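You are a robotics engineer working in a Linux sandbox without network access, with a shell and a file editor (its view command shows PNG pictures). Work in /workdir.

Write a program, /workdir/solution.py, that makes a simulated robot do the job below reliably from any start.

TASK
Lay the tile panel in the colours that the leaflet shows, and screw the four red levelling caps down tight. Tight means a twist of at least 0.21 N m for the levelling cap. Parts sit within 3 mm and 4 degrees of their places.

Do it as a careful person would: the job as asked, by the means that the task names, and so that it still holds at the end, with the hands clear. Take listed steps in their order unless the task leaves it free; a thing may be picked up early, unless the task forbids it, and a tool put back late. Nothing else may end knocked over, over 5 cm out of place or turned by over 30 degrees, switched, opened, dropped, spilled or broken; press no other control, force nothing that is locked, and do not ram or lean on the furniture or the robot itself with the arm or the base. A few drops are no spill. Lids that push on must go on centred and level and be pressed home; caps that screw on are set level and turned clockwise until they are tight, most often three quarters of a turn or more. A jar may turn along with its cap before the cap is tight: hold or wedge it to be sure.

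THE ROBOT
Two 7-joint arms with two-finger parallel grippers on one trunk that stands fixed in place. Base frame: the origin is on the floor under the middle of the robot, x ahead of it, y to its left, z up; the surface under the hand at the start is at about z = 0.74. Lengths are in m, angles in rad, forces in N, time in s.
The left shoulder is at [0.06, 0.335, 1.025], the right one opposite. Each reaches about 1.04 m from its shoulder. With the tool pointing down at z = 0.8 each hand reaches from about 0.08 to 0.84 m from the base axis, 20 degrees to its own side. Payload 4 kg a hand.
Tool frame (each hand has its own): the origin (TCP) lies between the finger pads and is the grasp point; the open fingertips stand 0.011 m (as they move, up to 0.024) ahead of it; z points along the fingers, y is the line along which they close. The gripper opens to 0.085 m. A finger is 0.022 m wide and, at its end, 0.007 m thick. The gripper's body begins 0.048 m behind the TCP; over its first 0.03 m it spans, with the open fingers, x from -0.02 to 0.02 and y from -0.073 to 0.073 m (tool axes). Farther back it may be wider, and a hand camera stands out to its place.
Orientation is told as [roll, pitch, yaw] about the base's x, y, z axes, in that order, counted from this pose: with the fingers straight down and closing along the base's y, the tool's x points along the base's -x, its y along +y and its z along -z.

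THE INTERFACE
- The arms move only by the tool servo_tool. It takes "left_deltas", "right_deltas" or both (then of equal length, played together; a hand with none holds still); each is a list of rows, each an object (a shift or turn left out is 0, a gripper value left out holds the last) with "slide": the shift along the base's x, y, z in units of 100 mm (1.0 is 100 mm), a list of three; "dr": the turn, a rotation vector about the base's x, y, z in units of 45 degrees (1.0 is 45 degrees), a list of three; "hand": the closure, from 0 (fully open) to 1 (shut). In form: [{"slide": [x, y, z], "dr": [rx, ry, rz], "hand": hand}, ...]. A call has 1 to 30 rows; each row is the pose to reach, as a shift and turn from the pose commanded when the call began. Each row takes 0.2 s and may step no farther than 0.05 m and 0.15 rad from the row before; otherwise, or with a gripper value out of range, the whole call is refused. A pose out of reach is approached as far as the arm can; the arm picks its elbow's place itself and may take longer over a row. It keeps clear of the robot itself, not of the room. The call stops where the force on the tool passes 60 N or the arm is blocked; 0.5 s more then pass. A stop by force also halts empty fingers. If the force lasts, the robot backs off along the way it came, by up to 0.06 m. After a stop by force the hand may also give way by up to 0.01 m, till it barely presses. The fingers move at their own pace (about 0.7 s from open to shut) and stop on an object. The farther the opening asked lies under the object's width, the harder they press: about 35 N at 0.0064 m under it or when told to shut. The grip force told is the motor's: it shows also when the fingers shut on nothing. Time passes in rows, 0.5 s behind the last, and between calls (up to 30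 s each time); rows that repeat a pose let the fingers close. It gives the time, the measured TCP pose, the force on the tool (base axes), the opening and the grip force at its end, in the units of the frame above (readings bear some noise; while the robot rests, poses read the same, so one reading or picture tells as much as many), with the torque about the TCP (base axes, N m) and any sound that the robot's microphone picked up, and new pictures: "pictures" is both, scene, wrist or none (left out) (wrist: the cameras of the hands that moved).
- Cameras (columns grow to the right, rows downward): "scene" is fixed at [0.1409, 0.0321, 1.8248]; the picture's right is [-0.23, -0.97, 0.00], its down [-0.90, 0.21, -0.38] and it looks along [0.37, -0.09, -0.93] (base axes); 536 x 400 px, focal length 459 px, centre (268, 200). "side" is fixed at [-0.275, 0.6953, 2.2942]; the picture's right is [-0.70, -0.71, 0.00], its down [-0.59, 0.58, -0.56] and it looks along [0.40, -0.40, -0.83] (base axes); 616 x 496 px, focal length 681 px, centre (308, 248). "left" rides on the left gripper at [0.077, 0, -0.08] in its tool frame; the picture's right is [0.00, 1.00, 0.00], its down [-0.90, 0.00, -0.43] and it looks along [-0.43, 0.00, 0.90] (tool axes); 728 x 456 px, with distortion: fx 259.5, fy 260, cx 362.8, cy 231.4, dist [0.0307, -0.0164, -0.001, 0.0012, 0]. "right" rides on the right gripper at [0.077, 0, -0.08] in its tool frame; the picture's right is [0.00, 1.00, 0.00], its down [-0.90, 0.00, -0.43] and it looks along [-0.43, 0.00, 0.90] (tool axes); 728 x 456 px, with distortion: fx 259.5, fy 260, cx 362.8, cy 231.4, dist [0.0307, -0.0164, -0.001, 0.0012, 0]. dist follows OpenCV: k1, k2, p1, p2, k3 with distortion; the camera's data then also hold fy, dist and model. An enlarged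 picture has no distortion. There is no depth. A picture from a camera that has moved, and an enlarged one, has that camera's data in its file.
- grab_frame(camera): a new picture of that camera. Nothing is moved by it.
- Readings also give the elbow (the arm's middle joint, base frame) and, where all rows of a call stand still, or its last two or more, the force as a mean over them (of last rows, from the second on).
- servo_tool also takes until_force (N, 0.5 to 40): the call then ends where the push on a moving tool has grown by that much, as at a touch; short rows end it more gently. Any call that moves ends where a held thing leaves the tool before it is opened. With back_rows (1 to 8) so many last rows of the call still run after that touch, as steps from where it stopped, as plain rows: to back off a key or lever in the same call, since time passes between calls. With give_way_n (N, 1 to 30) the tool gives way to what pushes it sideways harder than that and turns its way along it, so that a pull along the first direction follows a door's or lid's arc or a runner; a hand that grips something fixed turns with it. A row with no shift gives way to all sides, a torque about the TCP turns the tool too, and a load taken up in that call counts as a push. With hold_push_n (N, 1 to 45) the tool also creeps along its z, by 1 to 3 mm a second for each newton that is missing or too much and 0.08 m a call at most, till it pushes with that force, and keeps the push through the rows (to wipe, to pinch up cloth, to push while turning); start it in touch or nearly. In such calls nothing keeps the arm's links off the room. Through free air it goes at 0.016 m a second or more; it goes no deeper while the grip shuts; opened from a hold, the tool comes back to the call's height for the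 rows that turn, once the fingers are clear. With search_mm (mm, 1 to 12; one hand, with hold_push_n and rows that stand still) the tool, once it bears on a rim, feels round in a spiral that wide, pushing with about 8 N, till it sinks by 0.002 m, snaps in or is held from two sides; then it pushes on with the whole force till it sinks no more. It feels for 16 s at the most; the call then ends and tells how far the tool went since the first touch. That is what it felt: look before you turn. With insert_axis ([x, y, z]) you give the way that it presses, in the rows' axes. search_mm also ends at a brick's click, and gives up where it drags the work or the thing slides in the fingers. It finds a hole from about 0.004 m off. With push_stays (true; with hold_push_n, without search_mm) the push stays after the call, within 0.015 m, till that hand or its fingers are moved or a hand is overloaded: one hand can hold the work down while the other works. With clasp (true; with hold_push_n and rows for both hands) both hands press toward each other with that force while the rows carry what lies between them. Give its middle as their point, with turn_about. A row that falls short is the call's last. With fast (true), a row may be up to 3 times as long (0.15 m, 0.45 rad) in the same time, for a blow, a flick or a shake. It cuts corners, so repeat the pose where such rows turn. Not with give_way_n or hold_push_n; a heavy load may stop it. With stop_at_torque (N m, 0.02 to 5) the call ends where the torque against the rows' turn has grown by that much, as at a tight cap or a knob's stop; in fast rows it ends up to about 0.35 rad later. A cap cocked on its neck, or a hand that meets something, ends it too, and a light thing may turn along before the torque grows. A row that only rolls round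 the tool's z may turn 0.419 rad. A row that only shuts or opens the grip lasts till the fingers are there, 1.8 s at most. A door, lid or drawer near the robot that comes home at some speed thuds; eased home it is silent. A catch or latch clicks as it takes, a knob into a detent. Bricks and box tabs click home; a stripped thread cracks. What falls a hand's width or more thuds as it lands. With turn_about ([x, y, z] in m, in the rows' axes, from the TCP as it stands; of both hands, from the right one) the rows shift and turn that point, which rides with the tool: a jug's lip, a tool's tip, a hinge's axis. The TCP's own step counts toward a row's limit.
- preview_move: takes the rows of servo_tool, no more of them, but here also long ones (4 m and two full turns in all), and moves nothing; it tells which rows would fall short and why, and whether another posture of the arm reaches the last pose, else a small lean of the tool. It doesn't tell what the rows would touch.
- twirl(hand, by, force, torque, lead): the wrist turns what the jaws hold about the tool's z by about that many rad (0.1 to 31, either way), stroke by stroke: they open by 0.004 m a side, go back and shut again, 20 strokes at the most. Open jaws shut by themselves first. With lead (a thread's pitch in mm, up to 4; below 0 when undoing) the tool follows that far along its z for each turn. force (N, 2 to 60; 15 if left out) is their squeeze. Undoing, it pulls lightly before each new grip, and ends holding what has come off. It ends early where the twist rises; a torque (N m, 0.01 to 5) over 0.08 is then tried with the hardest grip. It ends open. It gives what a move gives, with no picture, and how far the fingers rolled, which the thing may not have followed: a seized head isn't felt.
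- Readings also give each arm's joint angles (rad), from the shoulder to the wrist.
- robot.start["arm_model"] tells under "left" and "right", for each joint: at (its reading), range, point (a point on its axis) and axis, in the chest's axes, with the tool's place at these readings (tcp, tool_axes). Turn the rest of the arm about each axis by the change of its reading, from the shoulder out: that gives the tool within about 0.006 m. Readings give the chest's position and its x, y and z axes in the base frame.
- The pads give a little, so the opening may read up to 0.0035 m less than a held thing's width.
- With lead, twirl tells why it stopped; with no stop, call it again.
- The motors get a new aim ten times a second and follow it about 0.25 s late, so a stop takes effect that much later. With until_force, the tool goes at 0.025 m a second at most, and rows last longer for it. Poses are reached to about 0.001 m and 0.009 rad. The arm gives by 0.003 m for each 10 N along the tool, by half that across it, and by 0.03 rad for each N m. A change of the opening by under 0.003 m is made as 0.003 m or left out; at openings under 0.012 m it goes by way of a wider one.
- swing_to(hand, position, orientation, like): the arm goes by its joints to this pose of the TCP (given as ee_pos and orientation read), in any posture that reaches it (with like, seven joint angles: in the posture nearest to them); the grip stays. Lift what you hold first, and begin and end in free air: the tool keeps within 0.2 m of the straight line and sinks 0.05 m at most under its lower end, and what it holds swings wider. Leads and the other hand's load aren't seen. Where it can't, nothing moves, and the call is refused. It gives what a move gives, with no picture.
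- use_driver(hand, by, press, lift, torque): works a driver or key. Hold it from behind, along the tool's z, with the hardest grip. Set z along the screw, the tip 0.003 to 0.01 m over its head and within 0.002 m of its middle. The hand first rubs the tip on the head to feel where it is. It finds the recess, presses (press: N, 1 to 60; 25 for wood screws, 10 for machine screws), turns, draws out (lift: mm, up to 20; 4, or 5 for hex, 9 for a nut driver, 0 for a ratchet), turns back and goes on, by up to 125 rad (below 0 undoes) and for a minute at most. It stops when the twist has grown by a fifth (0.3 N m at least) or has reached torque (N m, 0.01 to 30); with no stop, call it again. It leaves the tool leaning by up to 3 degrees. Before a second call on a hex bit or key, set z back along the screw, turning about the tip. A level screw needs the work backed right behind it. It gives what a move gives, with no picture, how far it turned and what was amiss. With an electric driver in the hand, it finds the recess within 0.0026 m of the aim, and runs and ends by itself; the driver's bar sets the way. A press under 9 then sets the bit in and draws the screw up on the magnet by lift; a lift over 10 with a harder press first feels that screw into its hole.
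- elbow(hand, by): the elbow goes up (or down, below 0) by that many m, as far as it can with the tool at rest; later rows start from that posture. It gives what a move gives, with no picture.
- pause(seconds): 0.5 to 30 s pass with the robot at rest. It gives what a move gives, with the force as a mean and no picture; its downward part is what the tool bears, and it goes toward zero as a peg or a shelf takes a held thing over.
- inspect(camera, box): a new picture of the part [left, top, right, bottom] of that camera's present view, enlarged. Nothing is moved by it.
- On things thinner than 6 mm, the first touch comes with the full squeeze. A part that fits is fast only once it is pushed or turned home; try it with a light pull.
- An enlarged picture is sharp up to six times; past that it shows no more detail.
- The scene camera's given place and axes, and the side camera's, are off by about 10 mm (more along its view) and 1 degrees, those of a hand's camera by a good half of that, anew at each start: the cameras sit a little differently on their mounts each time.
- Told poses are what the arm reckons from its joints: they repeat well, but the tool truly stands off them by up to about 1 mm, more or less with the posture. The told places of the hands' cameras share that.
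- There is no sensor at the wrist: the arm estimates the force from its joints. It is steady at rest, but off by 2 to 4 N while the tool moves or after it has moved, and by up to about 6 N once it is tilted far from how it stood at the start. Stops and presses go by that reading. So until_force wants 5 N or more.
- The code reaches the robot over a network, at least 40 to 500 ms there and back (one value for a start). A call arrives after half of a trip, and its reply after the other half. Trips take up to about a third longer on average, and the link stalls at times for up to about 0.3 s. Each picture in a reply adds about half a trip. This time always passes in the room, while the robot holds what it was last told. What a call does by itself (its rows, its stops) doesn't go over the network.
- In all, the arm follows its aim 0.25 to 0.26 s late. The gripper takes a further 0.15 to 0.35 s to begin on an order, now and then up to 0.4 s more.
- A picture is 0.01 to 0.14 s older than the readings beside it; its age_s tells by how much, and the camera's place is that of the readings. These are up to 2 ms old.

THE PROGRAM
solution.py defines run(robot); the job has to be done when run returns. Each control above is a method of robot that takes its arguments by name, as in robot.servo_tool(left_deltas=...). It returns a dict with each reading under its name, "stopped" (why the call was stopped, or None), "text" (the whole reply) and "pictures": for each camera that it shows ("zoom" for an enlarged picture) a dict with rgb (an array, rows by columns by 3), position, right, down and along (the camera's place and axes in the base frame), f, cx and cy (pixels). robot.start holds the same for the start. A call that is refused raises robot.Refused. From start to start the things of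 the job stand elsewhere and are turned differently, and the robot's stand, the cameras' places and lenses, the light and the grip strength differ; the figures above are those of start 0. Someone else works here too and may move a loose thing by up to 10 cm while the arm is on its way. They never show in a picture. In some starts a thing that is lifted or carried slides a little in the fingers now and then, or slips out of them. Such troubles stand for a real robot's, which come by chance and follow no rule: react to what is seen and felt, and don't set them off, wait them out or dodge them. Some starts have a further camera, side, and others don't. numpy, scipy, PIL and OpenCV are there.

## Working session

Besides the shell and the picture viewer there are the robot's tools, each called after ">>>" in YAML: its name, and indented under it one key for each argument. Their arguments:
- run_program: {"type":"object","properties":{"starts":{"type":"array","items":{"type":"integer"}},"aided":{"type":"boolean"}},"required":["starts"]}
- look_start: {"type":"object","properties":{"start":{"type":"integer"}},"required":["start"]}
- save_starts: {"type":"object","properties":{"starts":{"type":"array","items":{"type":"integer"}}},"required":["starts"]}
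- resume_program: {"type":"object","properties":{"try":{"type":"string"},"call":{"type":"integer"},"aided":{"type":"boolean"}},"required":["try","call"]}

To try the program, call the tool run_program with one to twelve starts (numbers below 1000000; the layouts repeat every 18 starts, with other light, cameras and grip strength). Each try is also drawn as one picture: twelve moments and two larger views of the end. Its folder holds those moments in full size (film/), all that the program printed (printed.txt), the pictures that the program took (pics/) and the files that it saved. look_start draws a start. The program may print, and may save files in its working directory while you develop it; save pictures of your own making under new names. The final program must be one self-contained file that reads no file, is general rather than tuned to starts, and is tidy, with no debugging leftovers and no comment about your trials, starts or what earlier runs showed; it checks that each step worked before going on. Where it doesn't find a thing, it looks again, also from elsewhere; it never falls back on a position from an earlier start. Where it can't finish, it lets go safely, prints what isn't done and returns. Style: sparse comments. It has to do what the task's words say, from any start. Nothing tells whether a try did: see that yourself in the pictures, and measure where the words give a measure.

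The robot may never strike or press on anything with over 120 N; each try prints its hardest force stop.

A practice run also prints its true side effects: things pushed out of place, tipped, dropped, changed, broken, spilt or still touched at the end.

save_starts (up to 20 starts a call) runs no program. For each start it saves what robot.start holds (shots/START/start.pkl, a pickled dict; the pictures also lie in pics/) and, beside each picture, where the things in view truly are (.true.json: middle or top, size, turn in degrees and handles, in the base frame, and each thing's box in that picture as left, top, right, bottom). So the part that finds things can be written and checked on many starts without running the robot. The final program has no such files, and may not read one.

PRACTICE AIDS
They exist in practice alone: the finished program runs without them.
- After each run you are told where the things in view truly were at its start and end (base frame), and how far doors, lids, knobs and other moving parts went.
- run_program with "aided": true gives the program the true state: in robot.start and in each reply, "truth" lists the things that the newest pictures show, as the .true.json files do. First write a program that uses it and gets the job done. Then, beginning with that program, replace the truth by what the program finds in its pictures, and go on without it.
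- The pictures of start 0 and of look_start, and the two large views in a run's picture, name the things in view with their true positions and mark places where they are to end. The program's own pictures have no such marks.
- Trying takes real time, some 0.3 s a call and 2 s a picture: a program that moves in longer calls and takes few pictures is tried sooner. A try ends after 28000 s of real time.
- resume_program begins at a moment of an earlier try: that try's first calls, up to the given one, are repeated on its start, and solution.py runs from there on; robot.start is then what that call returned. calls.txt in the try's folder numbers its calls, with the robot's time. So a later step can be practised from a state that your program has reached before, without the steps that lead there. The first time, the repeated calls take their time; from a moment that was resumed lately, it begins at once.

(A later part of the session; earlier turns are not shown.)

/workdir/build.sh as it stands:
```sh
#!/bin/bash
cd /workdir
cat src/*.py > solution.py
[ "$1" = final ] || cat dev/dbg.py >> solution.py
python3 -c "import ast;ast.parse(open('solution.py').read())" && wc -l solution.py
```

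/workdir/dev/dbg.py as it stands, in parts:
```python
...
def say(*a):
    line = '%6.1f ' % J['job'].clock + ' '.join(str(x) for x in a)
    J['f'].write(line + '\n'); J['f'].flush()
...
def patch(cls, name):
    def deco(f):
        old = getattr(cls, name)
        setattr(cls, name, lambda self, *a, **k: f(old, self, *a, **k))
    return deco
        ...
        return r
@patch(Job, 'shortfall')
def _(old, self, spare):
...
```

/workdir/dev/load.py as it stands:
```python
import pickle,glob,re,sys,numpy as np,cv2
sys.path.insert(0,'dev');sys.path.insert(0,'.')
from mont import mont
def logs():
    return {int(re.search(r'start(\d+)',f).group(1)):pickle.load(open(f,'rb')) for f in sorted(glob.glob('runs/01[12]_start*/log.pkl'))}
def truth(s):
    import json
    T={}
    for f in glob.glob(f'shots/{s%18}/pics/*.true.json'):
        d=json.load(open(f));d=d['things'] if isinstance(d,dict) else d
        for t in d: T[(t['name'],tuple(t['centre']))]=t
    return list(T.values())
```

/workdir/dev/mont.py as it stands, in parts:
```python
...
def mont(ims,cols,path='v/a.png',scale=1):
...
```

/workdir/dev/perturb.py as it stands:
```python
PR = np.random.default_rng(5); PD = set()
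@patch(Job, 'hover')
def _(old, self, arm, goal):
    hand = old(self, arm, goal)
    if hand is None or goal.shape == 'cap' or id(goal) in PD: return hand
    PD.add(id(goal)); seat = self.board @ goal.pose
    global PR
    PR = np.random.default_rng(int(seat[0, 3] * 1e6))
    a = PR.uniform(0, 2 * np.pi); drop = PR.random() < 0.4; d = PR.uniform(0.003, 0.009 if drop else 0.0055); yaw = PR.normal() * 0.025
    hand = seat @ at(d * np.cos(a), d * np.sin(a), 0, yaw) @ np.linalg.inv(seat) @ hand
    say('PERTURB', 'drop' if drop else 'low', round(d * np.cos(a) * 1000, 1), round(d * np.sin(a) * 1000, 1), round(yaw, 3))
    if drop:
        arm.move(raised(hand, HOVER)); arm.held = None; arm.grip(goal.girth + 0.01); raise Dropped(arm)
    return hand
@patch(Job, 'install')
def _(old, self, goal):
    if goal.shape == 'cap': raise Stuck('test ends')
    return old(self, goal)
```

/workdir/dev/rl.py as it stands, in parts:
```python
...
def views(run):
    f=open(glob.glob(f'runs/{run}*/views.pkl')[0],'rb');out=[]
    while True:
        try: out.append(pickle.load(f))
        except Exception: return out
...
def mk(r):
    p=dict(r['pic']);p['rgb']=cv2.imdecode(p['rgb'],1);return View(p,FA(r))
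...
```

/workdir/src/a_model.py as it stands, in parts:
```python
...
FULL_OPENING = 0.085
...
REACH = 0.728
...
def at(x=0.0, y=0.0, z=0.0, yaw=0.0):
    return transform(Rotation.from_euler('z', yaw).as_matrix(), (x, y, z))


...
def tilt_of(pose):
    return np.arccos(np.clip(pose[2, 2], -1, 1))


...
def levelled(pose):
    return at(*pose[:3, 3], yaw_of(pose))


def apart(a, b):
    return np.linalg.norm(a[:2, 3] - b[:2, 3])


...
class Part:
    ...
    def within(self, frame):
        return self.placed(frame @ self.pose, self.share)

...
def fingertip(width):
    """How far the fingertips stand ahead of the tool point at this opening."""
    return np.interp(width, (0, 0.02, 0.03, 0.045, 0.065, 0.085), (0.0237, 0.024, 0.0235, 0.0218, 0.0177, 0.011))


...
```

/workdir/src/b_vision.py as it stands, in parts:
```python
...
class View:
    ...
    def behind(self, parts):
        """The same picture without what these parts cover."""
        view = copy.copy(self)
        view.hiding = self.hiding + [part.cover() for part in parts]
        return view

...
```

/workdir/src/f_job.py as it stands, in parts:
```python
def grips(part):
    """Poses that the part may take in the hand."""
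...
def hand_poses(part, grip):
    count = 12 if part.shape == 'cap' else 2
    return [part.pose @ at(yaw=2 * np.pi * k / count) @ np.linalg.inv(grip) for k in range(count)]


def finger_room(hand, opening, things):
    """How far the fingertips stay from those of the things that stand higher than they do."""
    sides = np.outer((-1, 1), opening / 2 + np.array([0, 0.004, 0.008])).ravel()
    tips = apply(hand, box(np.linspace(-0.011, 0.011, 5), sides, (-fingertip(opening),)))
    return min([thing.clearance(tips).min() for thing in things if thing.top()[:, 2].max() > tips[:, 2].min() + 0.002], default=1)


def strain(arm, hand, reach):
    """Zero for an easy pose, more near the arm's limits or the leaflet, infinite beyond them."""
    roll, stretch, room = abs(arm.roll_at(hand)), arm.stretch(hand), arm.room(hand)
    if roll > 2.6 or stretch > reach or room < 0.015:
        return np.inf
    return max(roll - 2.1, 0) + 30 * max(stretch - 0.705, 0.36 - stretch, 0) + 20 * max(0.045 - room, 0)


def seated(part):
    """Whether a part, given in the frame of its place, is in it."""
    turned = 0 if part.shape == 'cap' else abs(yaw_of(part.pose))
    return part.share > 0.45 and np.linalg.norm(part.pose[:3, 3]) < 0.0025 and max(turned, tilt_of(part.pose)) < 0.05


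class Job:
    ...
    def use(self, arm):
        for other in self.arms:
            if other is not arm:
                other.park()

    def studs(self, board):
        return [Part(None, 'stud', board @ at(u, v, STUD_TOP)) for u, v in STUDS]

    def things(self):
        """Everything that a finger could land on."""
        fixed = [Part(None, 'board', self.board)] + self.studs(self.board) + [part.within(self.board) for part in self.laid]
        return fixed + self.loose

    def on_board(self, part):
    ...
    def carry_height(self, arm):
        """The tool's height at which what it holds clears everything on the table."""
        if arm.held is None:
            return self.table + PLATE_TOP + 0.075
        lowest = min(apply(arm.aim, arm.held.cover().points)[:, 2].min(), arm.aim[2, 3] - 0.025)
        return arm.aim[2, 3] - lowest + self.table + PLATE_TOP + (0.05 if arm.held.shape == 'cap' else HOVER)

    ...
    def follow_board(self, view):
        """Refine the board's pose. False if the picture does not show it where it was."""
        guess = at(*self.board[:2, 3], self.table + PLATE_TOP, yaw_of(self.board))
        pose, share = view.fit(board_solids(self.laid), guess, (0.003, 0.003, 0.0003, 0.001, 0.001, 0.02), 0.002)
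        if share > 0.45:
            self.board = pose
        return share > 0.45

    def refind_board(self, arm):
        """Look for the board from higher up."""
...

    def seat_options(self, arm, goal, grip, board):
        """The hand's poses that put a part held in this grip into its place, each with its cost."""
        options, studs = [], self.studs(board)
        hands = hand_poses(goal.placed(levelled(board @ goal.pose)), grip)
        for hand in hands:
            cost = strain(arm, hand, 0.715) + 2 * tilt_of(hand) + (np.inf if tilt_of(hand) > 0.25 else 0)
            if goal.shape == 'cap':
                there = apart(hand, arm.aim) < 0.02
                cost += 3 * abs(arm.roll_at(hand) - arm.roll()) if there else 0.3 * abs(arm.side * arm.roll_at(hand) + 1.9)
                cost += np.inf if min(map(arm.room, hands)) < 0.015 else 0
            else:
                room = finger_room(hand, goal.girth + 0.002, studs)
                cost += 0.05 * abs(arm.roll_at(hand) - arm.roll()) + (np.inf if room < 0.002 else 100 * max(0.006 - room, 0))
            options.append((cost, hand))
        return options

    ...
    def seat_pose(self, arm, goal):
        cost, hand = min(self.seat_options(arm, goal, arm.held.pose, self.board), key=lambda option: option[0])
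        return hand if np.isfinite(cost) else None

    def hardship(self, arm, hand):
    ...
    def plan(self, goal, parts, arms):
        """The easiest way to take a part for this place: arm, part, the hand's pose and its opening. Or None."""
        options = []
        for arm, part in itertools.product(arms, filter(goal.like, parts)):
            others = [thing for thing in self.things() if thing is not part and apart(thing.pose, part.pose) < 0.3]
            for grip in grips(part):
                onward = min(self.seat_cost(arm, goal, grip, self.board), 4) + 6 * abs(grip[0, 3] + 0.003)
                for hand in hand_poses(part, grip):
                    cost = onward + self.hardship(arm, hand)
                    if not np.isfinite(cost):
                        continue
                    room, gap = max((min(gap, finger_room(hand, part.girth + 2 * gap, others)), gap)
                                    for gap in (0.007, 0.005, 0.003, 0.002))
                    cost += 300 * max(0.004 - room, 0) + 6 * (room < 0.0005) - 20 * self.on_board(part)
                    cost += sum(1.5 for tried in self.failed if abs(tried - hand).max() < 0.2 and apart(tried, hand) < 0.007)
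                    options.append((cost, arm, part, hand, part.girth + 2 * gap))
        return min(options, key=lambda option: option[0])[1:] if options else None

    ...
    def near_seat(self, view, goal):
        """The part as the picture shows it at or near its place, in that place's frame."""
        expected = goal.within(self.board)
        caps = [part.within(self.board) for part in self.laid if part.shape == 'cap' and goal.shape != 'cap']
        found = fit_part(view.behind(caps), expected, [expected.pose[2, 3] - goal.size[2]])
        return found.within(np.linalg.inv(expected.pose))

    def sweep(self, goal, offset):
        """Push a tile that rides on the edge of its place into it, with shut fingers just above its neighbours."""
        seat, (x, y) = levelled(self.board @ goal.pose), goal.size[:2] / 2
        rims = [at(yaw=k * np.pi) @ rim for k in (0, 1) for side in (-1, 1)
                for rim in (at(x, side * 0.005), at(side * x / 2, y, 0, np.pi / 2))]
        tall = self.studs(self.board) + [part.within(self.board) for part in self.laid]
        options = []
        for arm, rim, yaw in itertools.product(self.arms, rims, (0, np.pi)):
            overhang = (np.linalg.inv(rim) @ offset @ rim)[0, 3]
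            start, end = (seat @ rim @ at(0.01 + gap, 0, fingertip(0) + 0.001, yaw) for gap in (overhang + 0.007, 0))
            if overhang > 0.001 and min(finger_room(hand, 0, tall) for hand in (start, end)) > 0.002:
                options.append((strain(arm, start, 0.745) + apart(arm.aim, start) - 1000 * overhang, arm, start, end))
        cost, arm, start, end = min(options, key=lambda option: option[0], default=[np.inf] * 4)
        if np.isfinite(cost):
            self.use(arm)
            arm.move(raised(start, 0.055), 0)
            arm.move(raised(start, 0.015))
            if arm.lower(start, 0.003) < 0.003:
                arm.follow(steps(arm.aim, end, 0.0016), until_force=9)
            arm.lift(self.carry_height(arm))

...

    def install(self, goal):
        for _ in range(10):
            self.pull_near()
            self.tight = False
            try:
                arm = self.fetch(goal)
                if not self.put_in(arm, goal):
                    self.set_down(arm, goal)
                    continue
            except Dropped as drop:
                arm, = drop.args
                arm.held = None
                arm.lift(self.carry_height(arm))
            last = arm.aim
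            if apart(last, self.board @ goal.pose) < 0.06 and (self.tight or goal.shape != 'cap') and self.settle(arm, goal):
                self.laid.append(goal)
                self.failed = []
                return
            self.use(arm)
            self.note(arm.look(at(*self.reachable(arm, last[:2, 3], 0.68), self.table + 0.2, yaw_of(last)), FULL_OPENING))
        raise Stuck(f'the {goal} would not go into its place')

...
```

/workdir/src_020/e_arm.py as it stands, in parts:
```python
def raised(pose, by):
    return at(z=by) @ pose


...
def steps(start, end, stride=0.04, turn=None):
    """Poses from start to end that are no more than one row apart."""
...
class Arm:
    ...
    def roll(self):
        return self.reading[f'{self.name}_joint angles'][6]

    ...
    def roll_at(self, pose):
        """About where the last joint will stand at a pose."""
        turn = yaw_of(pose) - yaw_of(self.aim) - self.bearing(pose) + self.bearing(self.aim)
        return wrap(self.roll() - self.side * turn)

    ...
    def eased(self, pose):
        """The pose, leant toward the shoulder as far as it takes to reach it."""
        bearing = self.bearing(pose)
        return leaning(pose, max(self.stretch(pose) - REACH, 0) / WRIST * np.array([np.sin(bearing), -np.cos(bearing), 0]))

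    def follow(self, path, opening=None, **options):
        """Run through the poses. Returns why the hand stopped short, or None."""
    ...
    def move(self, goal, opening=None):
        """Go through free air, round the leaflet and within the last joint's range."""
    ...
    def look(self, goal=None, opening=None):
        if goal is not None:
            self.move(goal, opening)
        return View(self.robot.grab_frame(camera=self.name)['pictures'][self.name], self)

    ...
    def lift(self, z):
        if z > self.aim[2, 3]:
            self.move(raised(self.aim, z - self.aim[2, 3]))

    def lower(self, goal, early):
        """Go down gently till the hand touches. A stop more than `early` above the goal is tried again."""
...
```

View /workdir/v/a.png

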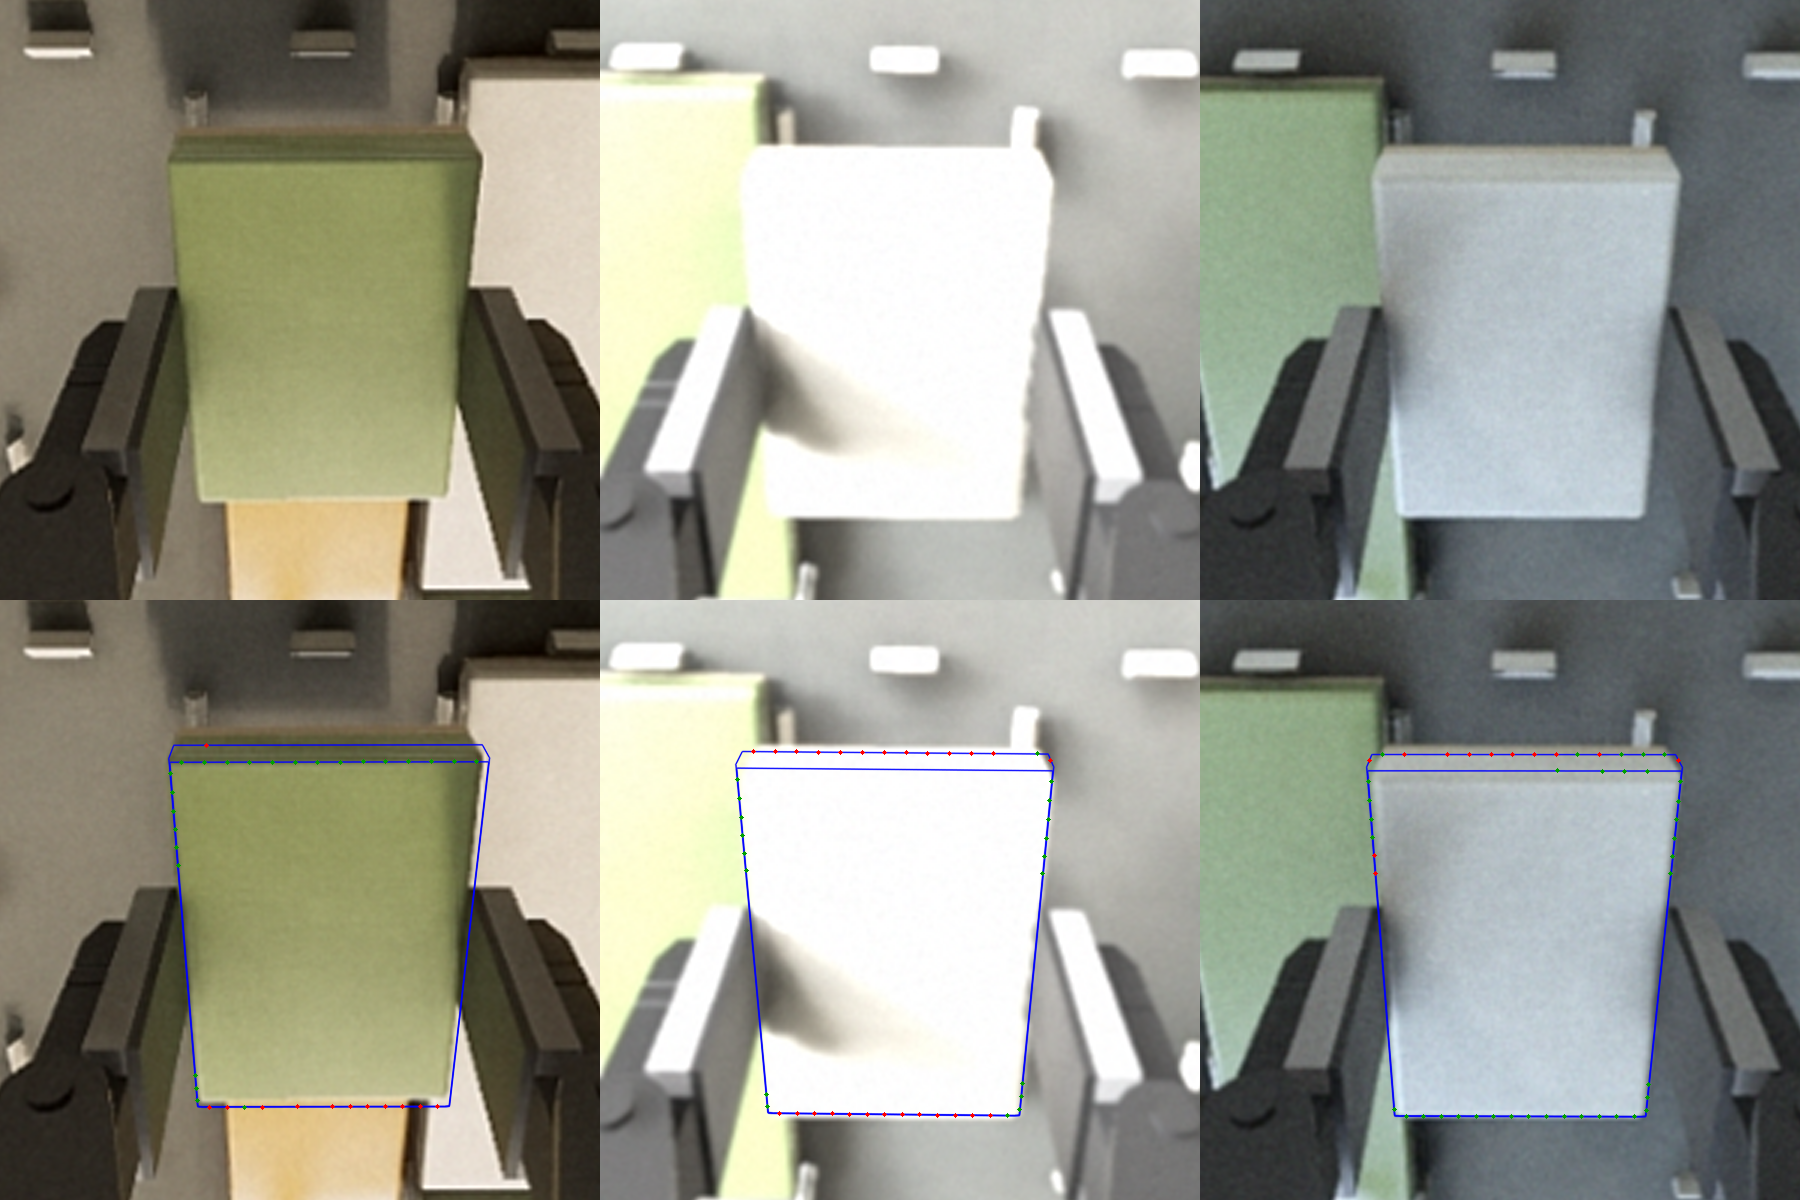

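```bash
cd /workdir; python3 - <<'E'
def sub(f,a,b,n=1):
    s=open(f).read();assert s.count(a)==n,(f,a,s.count(a));open(f,'w').write(s.replace(a,b))
f='src/f_job.py'
s=open(f).read()
a=s.index('    def sweep(self');b=s.index('    def install(self')
s=s[:a]+'''    def lies_flat(self, goal):
        """Press on both edges of a tile in its place. True if the fingers find neither propped up."""
        seat, opening = levelled(self.board @ goal.pose), goal.girth - 0.018
        hands = [seat @ at(grip[0, 3], 0, fingertip(opening) - 0.003, yaw) for grip in grips(goal) for yaw in (0, np.pi)]
        arm, hand = min(itertools.product(self.arms, hands), key=lambda pair: self.effort(*pair, opening))
        self.use(arm)
        arm.move(raised(hand, 0.035), opening)
        arm.move(raised(hand, 0.011))
        height = arm.lower(arm.eased(hand), 0.0055)
        arm.lift(self.carry_height(arm))
        return height < 0.0055

    def sweep(self, goal, offset, swept):
        """Push a tile that rides on the edge of its place into it, with shut fingers just above its neighbours."""
        seat, (x, y, z) = levelled(self.board @ goal.pose), goal.size * (0.5, 0.5, 1)
        feet = [at(yaw=k * np.pi) @ foot for k in (0, 1) for side in (-1, 1)
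                for foot in (at(x, side * 0.005, -z), at(side * x / 2, y, -z, np.pi / 2))]
        options = []
        for arm, (index, foot), yaw in itertools.product(self.arms, enumerate(feet), (0, np.pi)):
            overhang = (np.linalg.inv(foot) @ offset @ foot)[0, 3]
            start, end = (seat @ foot @ at(0.011 + gap, 0, z + fingertip(0) + 0.001, yaw)
                          for gap in (max(overhang, 0.002) + 0.006, -0.004))
            cost = self.effort(arm, start, 0) + self.effort(arm, end, 0) - 1000 * overhang + 3 * swept.count(index) - index % 2
            options.append((cost, index, arm, start, end))
        cost, index, arm, start, end = min(options, key=lambda option: option[0])
        if np.isfinite(cost):
            swept.append(index)
            self.use(arm)
            arm.move(raised(start, 0.055), 0)
            arm.move(raised(start, 0.015))
            if arm.lower(arm.eased(start), 0.003) < 0.003:
                arm.follow(steps(arm.aim, arm.eased(end), 0.0016), until_force=9)
            arm.lift(self.carry_height(arm))

    def settle(self, arm, goal):
        """Check a place by sight and touch, and help a tile in that is nearly there. True once the part is in it."""
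        hands = [raised(hand, 0.07) for hand in hand_poses(goal.within(self.board), grips(goal)[0])]
        stances = sorted(itertools.product(self.arms, hands), key=lambda pair: strain(*pair, 0.78) + 2 * (pair[0] is not arm))
        here, swept = [(arm, None)] * int(apart(arm.aim, hands[0]) < 0.06), []
        for arm, hand in here + stances[:2] * 2 + stances[:1]:
            self.use(arm)
            view = arm.look(hand, FULL_OPENING)
            if not self.follow_board(view.behind([goal.within(self.board)])):
                view = self.refind_board(arm)
            found = self.near_seat(view, goal)
            if seated(found) and (goal.shape == 'cap' or self.lies_flat(goal)):
                return True
            if goal.shape != 'cap' and found.share > 0.5 and abs(found.pose - np.eye(4)).max() < 0.45:
                self.sweep(goal, found.pose, swept)
            elif hand is not None and found.share < 0.3:
                break
        return False

'''+s[b:]
open(f,'w').write(s)
sub(f,'''    def things(self):
        """Everything that a finger could land on."""
        fixed = [Part(None, 'board', self.board)] + self.studs(self.board) + [part.within(self.board) for part in self.laid]
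        return fixed + self.loose
''','''    def fixtures(self):
        return [Part(None, 'board', self.board)] + self.studs(self.board) + [part.within(self.board) for part in self.laid]
''')
sub(f,'self.things()','self.fixtures() + self.loose',2)
sub(f,'def seat_options(self, arm, goal, grip, board):','def seat_options(self, arm, goal, grip, board, reach=0.715):')
sub(f,'strain(arm, hand, 0.715)','strain(arm, hand, reach)')
sub(f,'''        cost, hand = min(self.seat_options(arm, goal, arm.held.pose, self.board), key=lambda option: option[0])
        return hand if np.isfinite(cost) else None
''','''        """The hand's pose with the held part in its place, or None. A slight swing is left as it is if need be."""
        slight = goal.shape != 'cap' and tilt_of(arm.held.pose) < 0.12
        for grip in (arm.held.pose, levelled(arm.held.pose))[:1 + slight]:
            cost, hand = min(self.seat_options(arm, goal, grip, self.board, REACH - 0.002), key=lambda option: option[0])
            if np.isfinite(cost):
                return hand
        return None

    def effort(self, arm, hand, opening):
        """The cost of taking the empty fingers to a pose on the panel."""
        room = finger_room(hand, opening, [thing for thing in self.fixtures() if thing.shape in ('stud', 'cap')])
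        way = 10 * apart(arm.aim, hand) + 0.1 * abs(arm.roll_at(hand) - arm.roll())
        return min(strain(arm, hand, 0.745), 20) + min(way, 1) + 2000 * max(0.005 - room, 0) ** 0.8
''')
E
grep -n "0.8$" src/f_job.py
```

```text
235:        return min(strain(arm, hand, 0.745), 20) + min(way, 1) + 2000 * max(0.005 - room, 0) ** 0.8
420:        seat, opening = levelled(self.board @ goal.pose), goal.girth - 0.018
```

```bash
cd /workdir; python3 - <<'E'
def sub(f,a,b,n=1):
    s=open(f).read();assert s.count(a)==n,(f,a,s.count(a));open(f,'w').write(s.replace(a,b))
f='src/f_job.py'
sub(f,'''        way = 10 * apart(arm.aim, hand) + 0.1 * abs(arm.roll_at(hand) - arm.roll())
        return min(strain(arm, hand, 0.745), 20) + min(way, 1) + 2000 * max(0.005 - room, 0) ** 0.8
''','''        way = min(10 * apart(arm.aim, hand), 1) + 0.1 * abs(arm.roll_at(hand) - arm.roll())
        return strain(arm, hand, 0.745) + way + 200 * max(0.006 - room, 0) if room > 0.002 else np.inf
''')
sub(f,'''        self.use(arm)
        arm.move(raised(hand, 0.035), opening)
''','''        if self.effort(arm, hand, opening) == np.inf:
            return True
        self.use(arm)
        arm.move(raised(hand, 0.045), opening)
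''')
sub(f,'''            overhang = (np.linalg.inv(foot) @ offset @ foot)[0, 3]
''','''            overhang = (np.linalg.inv(foot) @ offset @ foot)[0, 3] - 0.001 * (abs(foot[0, 3]) > 0.9 * x)
''')
sub(f,' + 3 * swept.count(index) - index % 2',' + 3 * swept.count(index)')
sub(f,'max(overhang, 0.002) + 0.006','max(overhang, 0.002) + 0.007')
sub('dev/dbg.py',"@patch(Job, 'shortfall')","""@patch(Job, 'lies_flat')
def _(old, self, goal):
    r = old(self, goal); say('  lies_flat', r); return r
@patch(Job, 'shortfall')""")
E
cat > dev/sp.sh <<'E'
#!/bin/bash
for d in /workdir/runs/$1*; do echo "## $(basename $d): $(tail -n3 $d/printed.txt | tr '\n' ' ' | cut -c1-100)"
python3 - $d <<'P'
import sys,re
o='';low=None
for l in open(sys.argv[1]+'/trace.txt'):
    w=l.split()
    if len(w)<2: continue
    if w[1]=='====': o+='\n'+w[3][0]+w[4][0]+':'
    elif w[1]=='PERTURB': o+=' P'+w[2][0]
    elif w[1]=='lower': low=w[3]
    elif w[1]=='seated':
        t=re.search(r'tilt (\d+)',l);t=t.group(1) if t else '?'
        if 'rev' in o[-200:].split('\n')[-1] and 'True' in l and t in'0?': continue
        o+=' %s%s'%('ok' if 'True' in l else 'no',t)
    elif w[1]=='lies_flat': o+='(%s%s)'%(w[2][0],low)
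    elif w[1]=='sweep': o+=' S'
    elif w[1]=='picked': o+=' pick' if w[2]=='True' else ' MISS'
    elif w[1] in('set_down','survey'): o+=' '+w[1]
    elif w[1]=='review' and len(w)==2: o+='\nrev'
    elif w[1]=='!!!!': o+=' D'
print(o.strip().replace('\n',' | '))
P
done
E
chmod +x dev/sp.sh; ./build.sh; cat dev/perturb.py >> solution.py
```

```text
1496 solution.py
```

>>> run_program:
  starts: [218,224,226,227,229,232]
  aided: true

```text
start 218: the program ran to its end; ended at 664 s after 325 calls; force stops 0; side effects: none; picture: runs/022_start218/film.png
truly, at the start (base frame, m): tile backer board middle [0.57, 0.098, 0.763], turned -61.0 degrees; green wall tile middle [0.504, 0.42, 0.755], turned -90.0 degrees; white wall tile middle [0.674, 0.479, 0.755], turned 79.0 degrees; white half tile middle [0.515, -0.277, 0.755], turned -90.0 degrees; yellow wall tile middle [0.448, -0.248, 0.755], turned 88.0 degrees; green half tile middle [0.515, -0.181, 0.755], turned -90.0 degrees; white wall tile middle [0.406, 0.388, 0.755], turned -116.0 degrees; green wall tile middle [0.576, 0.42, 0.755], turned -90.0 degrees; blue border tile middle [0.575, -0.228, 0.755], turned -90.0 degrees; blue border tile middle [0.632, -0.306, 0.755], turned 89.0 degrees; levelling cap middle [0.62, -0.171, 0.761], turned -176.0 degrees; levelling cap middle [0.678, -0.203, 0.761], turned -90.0 degrees; levelling cap middle [0.678, -0.251, 0.761], turned -90.0 degrees; levelling cap middle [0.678, -0.299, 0.761], turned -90.0 degrees; small tile board middle [0.558, -0.228, 0.744], turned -90.0 degrees; long tile board middle [0.54, 0.42, 0.744], turned -90.0 degrees
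truly, at the end (base frame, m): tile backer board middle [0.57, 0.098, 0.763], turned -61.0 degrees; green wall tile middle [0.484, 0.134, 0.767], turned -62.0 degrees; white wall tile middle [0.554, 0.006, 0.767], turned 119.0 degrees; white half tile middle [0.51, 0.19, 0.767], turned -61.0 degrees; yellow wall tile middle [0.563, 0.095, 0.767], turned 119.0 degrees; green half tile middle [0.615, -0.001, 0.767], turned -61.0 degrees; white wall tile middle [0.571, 0.182, 0.767], turned -61.0 degrees; green wall tile middle [0.641, 0.055, 0.767], turned -61.0 degrees; blue border tile middle [0.605, 0.201, 0.767], turned -61.0 degrees; blue border tile middle [0.675, 0.074, 0.767], turned 119.0 degrees; levelling cap middle [0.62, -0.171, 0.761], turned -176.0 degrees; levelling cap middle [0.678, -0.203, 0.761], turned -90.0 degrees; levelling cap middle [0.678, -0.251, 0.761], turned -90.0 degrees; levelling cap middle [0.678, -0.299, 0.761], turned -90.0 degrees; long tile board middle [0.54, 0.42, 0.744], turned -90.0 degrees; small tile board middle [0.558, -0.228, 0.744], turned -90.0 degrees
Stopped: test ends.
Not done: levelling cap, levelling cap, levelling cap, levelling cap
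clock 663 real 791 views 69 drops 5

start 224: the program ran to its end; ended at 684 s after 362 calls; force stops 0; side effects: none; picture: runs/022_start224/film.png
truly, at the start (base frame, m): tile backer board middle [0.479, -0.01, 0.763], turned -168.0 degrees; green wall tile middle [0.488, 0.34, 0.755], turned -67.0 degrees; white wall tile middle [0.621, 0.396, 0.755], turned -67.0 degrees; white half tile middle [0.447, -0.335, 0.755], turned -85.0 degrees; yellow wall tile middle [0.371, -0.293, 0.755], turned -85.0 degrees; green half tile middle [0.438, -0.239, 0.755], turned -85.0 degrees; white wall tile middle [0.397, 0.347, 0.755], turned -74.0 degrees; green wall tile middle [0.555, 0.368, 0.755], turned -67.0 degrees; blue border tile middle [0.502, -0.281, 0.755], turned -85.0 degrees; blue border tile middle [0.549, -0.277, 0.755], turned -85.0 degrees; levelling cap middle [0.598, -0.2, 0.761], turned -85.0 degrees; levelling cap middle [0.603, -0.248, 0.761], turned -85.0 degrees; levelling cap middle [0.607, -0.296, 0.761], turned -85.0 degrees; levelling cap middle [0.606, -0.366, 0.761], turned 147.0 degrees; small tile board middle [0.485, -0.283, 0.744], turned -85.0 degrees; tile leaflet middle [0.847, 0.078, 0.873], turned -94.0 degrees
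truly, at the end (base frame, m): tile backer board middle [0.479, -0.01, 0.763], turned -168.0 degrees; green wall tile middle [0.416, -0.065, 0.767], turned -169.0 degrees; white wall tile middle [0.397, 0.032, 0.767], turned -168.0 degrees; white half tile middle [0.584, 0.02, 0.767], turned 11.0 degrees; yellow wall tile middle [0.477, -0.002, 0.767], turned 12.0 degrees; green half tile middle [0.371, -0.024, 0.767], turned 12.0 degrees; white wall tile middle [0.559, -0.037, 0.767], turned -168.0 degrees; green wall tile middle [0.538, 0.061, 0.767], turned 12.0 degrees; blue border tile middle [0.424, -0.103, 0.767], turned 12.0 degrees; blue border tile middle [0.566, -0.073, 0.767], turned 12.0 degrees; levelling cap middle [0.598, -0.2, 0.761], turned -85.0 degrees; levelling cap middle [0.602, -0.248, 0.761], turned -85.0 degrees; levelling cap middle [0.607, -0.296, 0.761], turned -85.0 degrees; levelling cap middle [0.606, -0.366, 0.761], turned 147.0 degrees; long tile board middle [0.521, 0.354, 0.744], turned -67.0 degrees; small tile board middle [0.485, -0.283, 0.744], turned -85.0 degrees
Stopped: test ends.
Not done: levelling cap, levelling cap, levelling cap, levelling cap
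clock 684 real 777 views 84 drops 9

start 226: the program ran to its end; ended at 514 s after 282 calls; force stops 0; side effects: none; picture: runs/022_start226/film.png
truly, at the start (base frame, m): tile backer board middle [0.547, 0.157, 0.763], turned 169.0 degrees; green wall tile middle [0.504, 0.42, 0.755], turned -90.0 degrees; white wall tile middle [0.671, 0.403, 0.755], turned 54.0 degrees; white half tile middle [0.51, -0.311, 0.755], turned -75.0 degrees; yellow wall tile middle [0.431, -0.316, 0.755], turned -64.0 degrees; green half tile middle [0.485, -0.218, 0.755], turned -75.0 degrees; white wall tile middle [0.416, 0.508, 0.755], turned -94.0 degrees; green wall tile middle [0.576, 0.42, 0.755], turned -90.0 degrees; blue border tile middle [0.555, -0.249, 0.755], turned -75.0 degrees; blue border tile middle [0.601, -0.236, 0.755], turned -75.0 degrees; levelling cap middle [0.636, -0.152, 0.761], turned -75.0 degrees; levelling cap middle [0.648, -0.198, 0.761], turned -75.0 degrees; levelling cap middle [0.661, -0.245, 0.761], turned -75.0 degrees; levelling cap middle [0.674, -0.291, 0.761], turned -75.0 degrees; small tile board middle [0.539, -0.253, 0.744], turned -75.0 degrees; long tile board middle [0.54, 0.42, 0.744], turned -90.0 degrees
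truly, at the end (base frame, m): tile backer board middle [0.547, 0.157, 0.763], turned 169.0 degrees; green wall tile middle [0.63, 0.201, 0.767], turned -11.0 degrees; white wall tile middle [0.488, 0.228, 0.767], turned -11.0 degrees; white half tile middle [0.656, 0.144, 0.767], turned -11.0 degrees; yellow wall tile middle [0.549, 0.165, 0.767], turned -11.0 degrees; green half tile middle [0.442, 0.186, 0.767], turned -11.0 degrees; white wall tile middle [0.61, 0.103, 0.767], turned 169.0 degrees; green wall tile middle [0.468, 0.13, 0.767], turned 169.0 degrees; blue border tile middle [0.604, 0.065, 0.767], turned -11.0 degrees; blue border tile middle [0.461, 0.093, 0.767], turned -11.0 degrees; levelling cap middle [0.636, -0.152, 0.761], turned -75.0 degrees; levelling cap middle [0.648, -0.198, 0.761], turned -75.0 degrees; levelling cap middle [0.661, -0.245, 0.761], turned -75.0 degrees; levelling cap middle [0.674, -0.291, 0.761], turned -75.0 degrees; long tile board middle [0.54, 0.42, 0.744], turned -90.0 degrees; small tile board middle [0.539, -0.253, 0.744], turned -75.0 degrees
Stopped: test ends.
Not done: levelling cap, levelling cap, levelling cap, levelling cap
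clock 514 real 596 views 62 drops 2

start 227: the program ran to its end; ended at 584 s after 263 calls; force stops 0; side effects: none; picture: runs/022_start227/film.png
truly, at the start (base frame, m): tile backer board middle [0.603, -0.075, 0.763], turned -6.0 degrees; green wall tile middle [0.559, 0.314, 0.755], turned -98.0 degrees; white wall tile middle [0.696, 0.26, 0.755], turned -103.0 degrees; white half tile middle [0.555, -0.414, 0.755], turned -92.0 degrees; yellow wall tile middle [0.46, -0.409, 0.755], turned -84.0 degrees; green half tile middle [0.559, -0.318, 0.755], turned -92.0 degrees; white wall tile middle [0.488, 0.324, 0.755], turned -98.0 degrees; green wall tile middle [0.631, 0.304, 0.755], turned -98.0 degrees; blue border tile middle [0.609, -0.458, 0.755], turned -98.0 degrees; blue border tile middle [0.664, -0.37, 0.755], turned -92.0 degrees; levelling cap middle [0.72, -0.282, 0.761], turned 93.0 degrees; levelling cap middle [0.721, -0.348, 0.761], turned -92.0 degrees; levelling cap middle [0.613, -0.329, 0.761], turned 100.0 degrees; levelling cap middle [0.717, -0.444, 0.761], turned -92.0 degrees; small tile board middle [0.6, -0.368, 0.744], turned -92.0 degrees; long tile board middle [0.595, 0.309, 0.744], turned -98.0 degrees
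truly, at the end (base frame, m): tile backer board middle [0.603, -0.075, 0.763], turned -6.0 degrees; green wall tile middle [0.525, -0.126, 0.767], turned -6.0 degrees; white wall tile middle [0.696, 0.26, 0.755], turned -103.0 degrees; white half tile middle [0.494, -0.073, 0.767], turned -6.0 degrees; yellow wall tile middle [0.603, -0.083, 0.767], turned -6.0 degrees; green half tile middle [0.643, -0.213, 0.746], turned -6.0 degrees; white wall tile middle [0.67, -0.14, 0.767], turned 174.0 degrees; green wall tile middle [0.631, 0.304, 0.755], turned -98.0 degrees; blue border tile middle [0.609, -0.458, 0.755], turned -98.0 degrees; blue border tile middle [0.664, -0.37, 0.755], turned -92.0 degrees; levelling cap middle [0.72, -0.282, 0.761], turned 93.0 degrees; levelling cap middle [0.721, -0.348, 0.761], turned -92.0 degrees; levelling cap middle [0.613, -0.329, 0.761], turned 100.0 degrees; levelling cap middle [0.717, -0.444, 0.761], turned -92.0 degrees; small tile board middle [0.6, -0.368, 0.744], turned -92.0 degrees; long tile board middle [0.595, 0.309, 0.744], turned -98.0 degrees
Stopped: no green half tile could be picked up.
Not done: green half tile, white long tile, green long tile, blue border tile, blue border tile, levelling cap, levelling cap, levelling cap, levelling cap
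clock 584 real 687 views 56 drops 1

start 229: the program ran to its end; ended at 688 s after 306 calls; force stops 0; side effects: none; picture: runs/022_start229/film.png
truly, at the start (base frame, m): tile backer board middle [0.64, 0.102, 0.763], turned 70.0 degrees; green wall tile middle [0.575, 0.42, 0.755], turned -87.0 degrees; white wall tile middle [0.741, 0.393, 0.755], turned 83.0 degrees; white half tile middle [0.589, -0.26, 0.755], turned -87.0 degrees; yellow wall tile middle [0.515, -0.216, 0.755], turned -87.0 degrees; green half tile middle [0.584, -0.164, 0.755], turned -87.0 degrees; white wall tile middle [0.503, 0.416, 0.755], turned -87.0 degrees; green wall tile middle [0.665, 0.405, 0.755], turned 97.0 degrees; blue border tile middle [0.646, -0.208, 0.755], turned -87.0 degrees; blue border tile middle [0.693, -0.206, 0.755], turned -87.0 degrees; levelling cap middle [0.745, -0.131, 0.761], turned -87.0 degrees; levelling cap middle [0.748, -0.179, 0.761], turned -87.0 degrees; levelling cap middle [0.75, -0.227, 0.761], turned -87.0 degrees; levelling cap middle [0.753, -0.275, 0.761], turned -87.0 degrees; long tile board middle [0.611, 0.422, 0.744], turned -87.0 degrees; small tile board middle [0.629, -0.209, 0.744], turned -87.0 degrees
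truly, at the end (base frame, m): tile backer board middle [0.64, 0.102, 0.763], turned 70.0 degrees; green wall tile middle [0.67, 0.014, 0.767], turned -110.0 degrees; white wall tile middle [0.577, 0.047, 0.767], turned 70.0 degrees; white half tile middle [0.611, -0.004, 0.767], turned 70.0 degrees; yellow wall tile middle [0.648, 0.099, 0.767], turned -110.0 degrees; green half tile middle [0.684, 0.201, 0.767], turned -110.0 degrees; white wall tile middle [0.719, 0.15, 0.767], turned -110.0 degrees; green wall tile middle [0.625, 0.184, 0.767], turned 70.0 degrees; blue border tile middle [0.59, 0.197, 0.767], turned -110.0 degrees; blue border tile middle [0.541, 0.059, 0.767], turned -110.0 degrees; levelling cap middle [0.745, -0.131, 0.761], turned -87.0 degrees; levelling cap middle [0.748, -0.179, 0.761], turned -87.0 degrees; levelling cap middle [0.75, -0.227, 0.761], turned -87.0 degrees; levelling cap middle [0.753, -0.275, 0.761], turned -87.0 degrees; long tile board middle [0.611, 0.422, 0.744], turned -87.0 degrees
Stopped: test ends.
Not done: levelling cap, levelling cap, levelling cap, levelling cap
clock 688 real 764 views 65 drops 2

start 232: the program ran to its end; ended at 563 s after 310 calls; force stops 0; side effects: none; picture: runs/022_start232/film.png
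truly, at the start (base frame, m): tile backer board middle [0.629, 0.02, 0.763], turned -97.0 degrees; green wall tile middle [0.559, 0.365, 0.755], turned -105.0 degrees; white wall tile middle [0.727, 0.386, 0.755], turned -80.0 degrees; white half tile middle [0.546, -0.371, 0.755], turned -98.0 degrees; yellow wall tile middle [0.481, -0.313, 0.755], turned -98.0 degrees; green half tile middle [0.559, -0.276, 0.755], turned -98.0 degrees; white wall tile middle [0.489, 0.383, 0.755], turned -105.0 degrees; green wall tile middle [0.628, 0.346, 0.755], turned -105.0 degrees; blue border tile middle [0.612, -0.332, 0.755], turned -98.0 degrees; blue border tile middle [0.659, -0.338, 0.755], turned -98.0 degrees; levelling cap middle [0.724, -0.275, 0.761], turned -98.0 degrees; levelling cap middle [0.717, -0.322, 0.761], turned -98.0 degrees; levelling cap middle [0.711, -0.37, 0.761], turned -98.0 degrees; levelling cap middle [0.704, -0.417, 0.761], turned -98.0 degrees; small tile board middle [0.595, -0.329, 0.744], turned -98.0 degrees; long tile board middle [0.593, 0.355, 0.744], turned -105.0 degrees
truly, at the end (base frame, m): tile backer board middle [0.615, 0.023, 0.763], turned -97.0 degrees; green wall tile middle [0.648, -0.054, 0.767], turned -97.0 degrees; white wall tile middle [0.664, 0.09, 0.767], turned -97.0 degrees; white half tile middle [0.619, 0.132, 0.767], turned 84.0 degrees; yellow wall tile middle [0.607, 0.024, 0.767], turned -96.0 degrees; green half tile middle [0.594, -0.084, 0.767], turned -97.0 degrees; white wall tile middle [0.548, -0.043, 0.767], turned -96.0 degrees; green wall tile middle [0.565, 0.101, 0.767], turned -97.0 degrees; blue border tile middle [0.702, 0.085, 0.767], turned -96.0 degrees; blue border tile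 middle [0.685, -0.059, 0.767], turned -97.0 degrees; levelling cap middle [0.724, -0.275, 0.761], turned -98.0 degrees; levelling cap middle [0.717, -0.322, 0.761], turned -98.0 degrees; levelling cap middle [0.711, -0.37, 0.761], turned -98.0 degrees; levelling cap middle [0.704, -0.417, 0.761], turned -98.0 degrees; long tile board middle [0.593, 0.355, 0.744], turned -105.0 degrees; small tile board middle [0.595, -0.329, 0.744], turned -98.0 degrees
Stopped: test ends.
Not done: levelling cap, levelling cap, levelling cap, levelling cap
clock 563 real 651 views 66 drops 0
```

```bash
cd /workdir; dev/sp.sh 022
```

```text
## 022_start218: Stopped: test ends. Not done: levelling cap, levelling cap, levelling cap, levelling cap clock 663 r
gl: pick Pd D no2 S ok0(T3.4) | wl: pick Pl no3 S ok0(T3.0) | wh: pick Pd D no8 S ok0(T1.9) | yl: pick Pl set_down pick ok0(T1.2) | gh: pick Pd D no9 S ok0(T1.2) | wl: pick Pd D no9 S no8 S ok0(T2.8) | gl: pick Pl no3 S ok0(T2.5) | bb: pick Pd D no3 S ok0(T3.2) | bb: pick set_down pick Pl no3 S ok0(T2.8) | rev
## 022_start224: Stopped: test ends. Not done: levelling cap, levelling cap, levelling cap, levelling cap clock 684 r
gl: D pick D pick Pl no3 S ok0(T2.8) | wl: pick D pick Pd D no7 S no3 S ok0(T3.1) | wh: pick Pd D no5 S ok0(T2.3) | yl: pick Pd D no3 S ok0(T3.0) | gh: pick D no? no? pick Pl ok0(T2.9) | wl: pick Pd D no3 S ok0(T2.9) | gl: pick Pl no7 S no2 S ok8(F8.5) S ok0(T3.3) | bb: pick Pl no3 S ok0(T2.6) | bb: pick D pick Pl ok20(T2.8) | rev
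## 022_start226: Stopped: test ends. Not done: levelling cap, levelling cap, levelling cap, levelling cap clock 514 r
gl: pick Pl ok8(F8.0) S ok0(T2.7) | wl: pick Pl no2 S ok0(T2.6) | wh: pick set_down pick Pl no5 S ok0(T3.1) | yl: pick Pd D no3 S ok0(T2.3) | gh: pick Pl no5 S ok0(T2.8) | wl: pick Pl ok0(T2.8) | gl: pick Pd D no9 S ok0(T2.7) | bb: pick Pl ok0(T2.2) | bb: pick Pl ok0(T2.7) | rev
## 022_start227: Stopped: no green half tile could be picked up. Not done: green half tile, white long tile, green lo
gl: pick Pl no8 S ok0(T2.6) | wl: pick Pl no3 S no2 S no2 S ok2(F6.1) S ok0(T3.5) | wh: pick Pl no8 S ok0(T2.7) | yl: pick Pl ok0(T2.9) | gh: pick D no? no? MISS MISS MISS MISS MISS MISS MISS MISS MISS MISS MISS MISS
## 022_start229: Stopped: test ends. Not done: levelling cap, levelling cap, levelling cap, levelling cap clock 688 r
gl: pick Pd D no9 S ok0(T3.7) | wl: pick Pl no9 S ok0(T3.7) | wh: pick Pl no5 S ok0(T2.8) | yl: pick Pl ok0(T3.7) | gh: pick Pl no8 S ok0(T3.1) | wl: pick Pl no8 S ok0(T3.6) | gl: pick Pl ok0(T3.4) | bb: pick Pl no21 S ok2(F6.4) S ok0(T3.8) | bb: pick set_down pick Pd D no20 S no2 S ok0(T3.3) | rev
## 022_start232: Stopped: test ends. Not done: levelling cap, levelling cap, levelling cap, levelling cap clock 563 r
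gl: pick Pl no2 S ok0(T2.6) | wl: pick Pl ok0(T2.7) | wh: pick set_down pick Pl no8 S ok0(T2.5) | yl: pick Pl ok0(T2.6) | gh: pick Pl no8 S ok0(T2.6) | wl: pick Pl no8 S ok0(T2.9) | gl: pick Pl no3 S ok0(T2.7) | bb: pick set_down pick Pl no3 S ok0(T2.6) | bb: pick Pl no17 S ok0(T3.1) | rev
```

```bash
cd /workdir; awk '/install green half/{p=1} p' runs/022_start227/trace.txt | grep -E "pick |DROP|lower|picked|view.*fetch" | head -32 | cut -c1-150; cat > dev/w10.py <<'E'
exec(open('dev/rl.py').read());from mont import mont
V=views('022_start227');I=[r['i'] for r in V if r['who']=='fetch'][-12:][:4:2]
mont([mk(V[i]).raw for i in I],2)
E
python3 dev/w10.py
```

```text
 395.2  view 39 fetch right [0.5576 -0.3178 0.8393 y1.539 t0.004] q7 -1.25 res [-0.3  0.1 -0.2] call 175
 395.2 pick right green half tile [0.5583 -0.3184 0.7606 y1.536 t0.000] grip [-10.    0.  -16.8] open 0.055 stretch 0.503
 401.9   lower ends -0.5 mm above
 405.2  view 40 pick right [0.5583 -0.3080 0.8279 y1.539 t0.002] q7 -1.26 res [-0.3  0.3  0.5] call 181
 405.2   picked True w 0.0448
 408.4 !!!! DROPPED [0.6775 -0.1275 0.8271 y2.799 t0.005] w 0.0344
 422.6  view 44 fetch right [0.6430 -0.2142 0.8399 y3.051 t0.003] q7 -0.20 res [-0.3 -0.1  0.2] call 190
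 422.6 pick right green half tile [0.6428 -0.2136 0.7516 y3.048 t0.000] grip [ -0.    0.  -16.8] open 0.059 stretch 0.598
 434.4   lower ends 16.3 mm above
 435.7   picked False w 0.0591
 437.4  view 45 fetch right [0.6431 -0.2137 0.8397 y3.044 t0.005] q7 -0.20 res [ 0.2 -0.   0.1] call 196
 437.4 pick right green half tile [0.6430 -0.2136 0.7516 y3.046 t0.000] grip [-10.    0.  -16.8] open 0.059 stretch 0.588
 447.4   lower ends 17.9 mm above
 448.8   picked False w 0.0591
 449.9  view 46 fetch right [0.6425 -0.2141 0.8398 y3.044 t0.002] q7 -0.21 res [-0.3 -0.3  0.1] call 202
 449.9 pick right green half tile [0.6428 -0.2136 0.7516 y3.047 t0.000] grip [ 10.    0.  -16.8] open 0.059 stretch 0.607
 459.5   lower ends 19.3 mm above
 460.8   picked False w 0.0591
 462.5  view 47 fetch right [0.6420 -0.2146 0.8391 y3.051 t0.005] q7 -0.20 res [-0.6 -0.8 -0.4] call 208
 462.5 pick right green half tile [0.6428 -0.2138 0.7516 y3.048 t0.000] grip [ -0.   -0.  -16.8] open 0.059 stretch 0.598
 472.0   lower ends 19.5 mm above
 473.4   picked False w 0.0596
 475.0  view 48 fetch right [0.6427 -0.2126 0.8387 y3.046 t0.007] q7 -0.21 res [-0.1  0.9 -0.7] call 214
 475.0 pick right green half tile [0.6428 -0.2137 0.7516 y3.048 t0.000] grip [-10.    0.  -16.8] open 0.059 stretch 0.588
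 484.7   lower ends 19.0 mm above
 486.0   picked False w 0.0591
 487.7  view 49 fetch right [0.6425 -0.2115 0.8391 y3.046 t0.005] q7 -0.22 res [-0.2  1.7 -0.4] call 220
 487.7 pick right green half tile [0.6427 -0.2136 0.7516 y3.048 t0.000] grip [ 10.   -0.  -16.8] open 0.059 stretch 0.607
 498.6   lower ends 19.4 mm above
 500.0   picked False w 0.0591
 501.6  view 50 fetch right [0.6436 -0.2125 0.8391 y3.046 t0.005] q7 -0.22 res [ 0.7  0.9 -0.4] call 226
 501.6 pick right green half tile [0.6431 -0.2137 0.7516 y3.049 t0.000] grip [  0.    0.  -16.8] open 0.059 stretch 0.598
```

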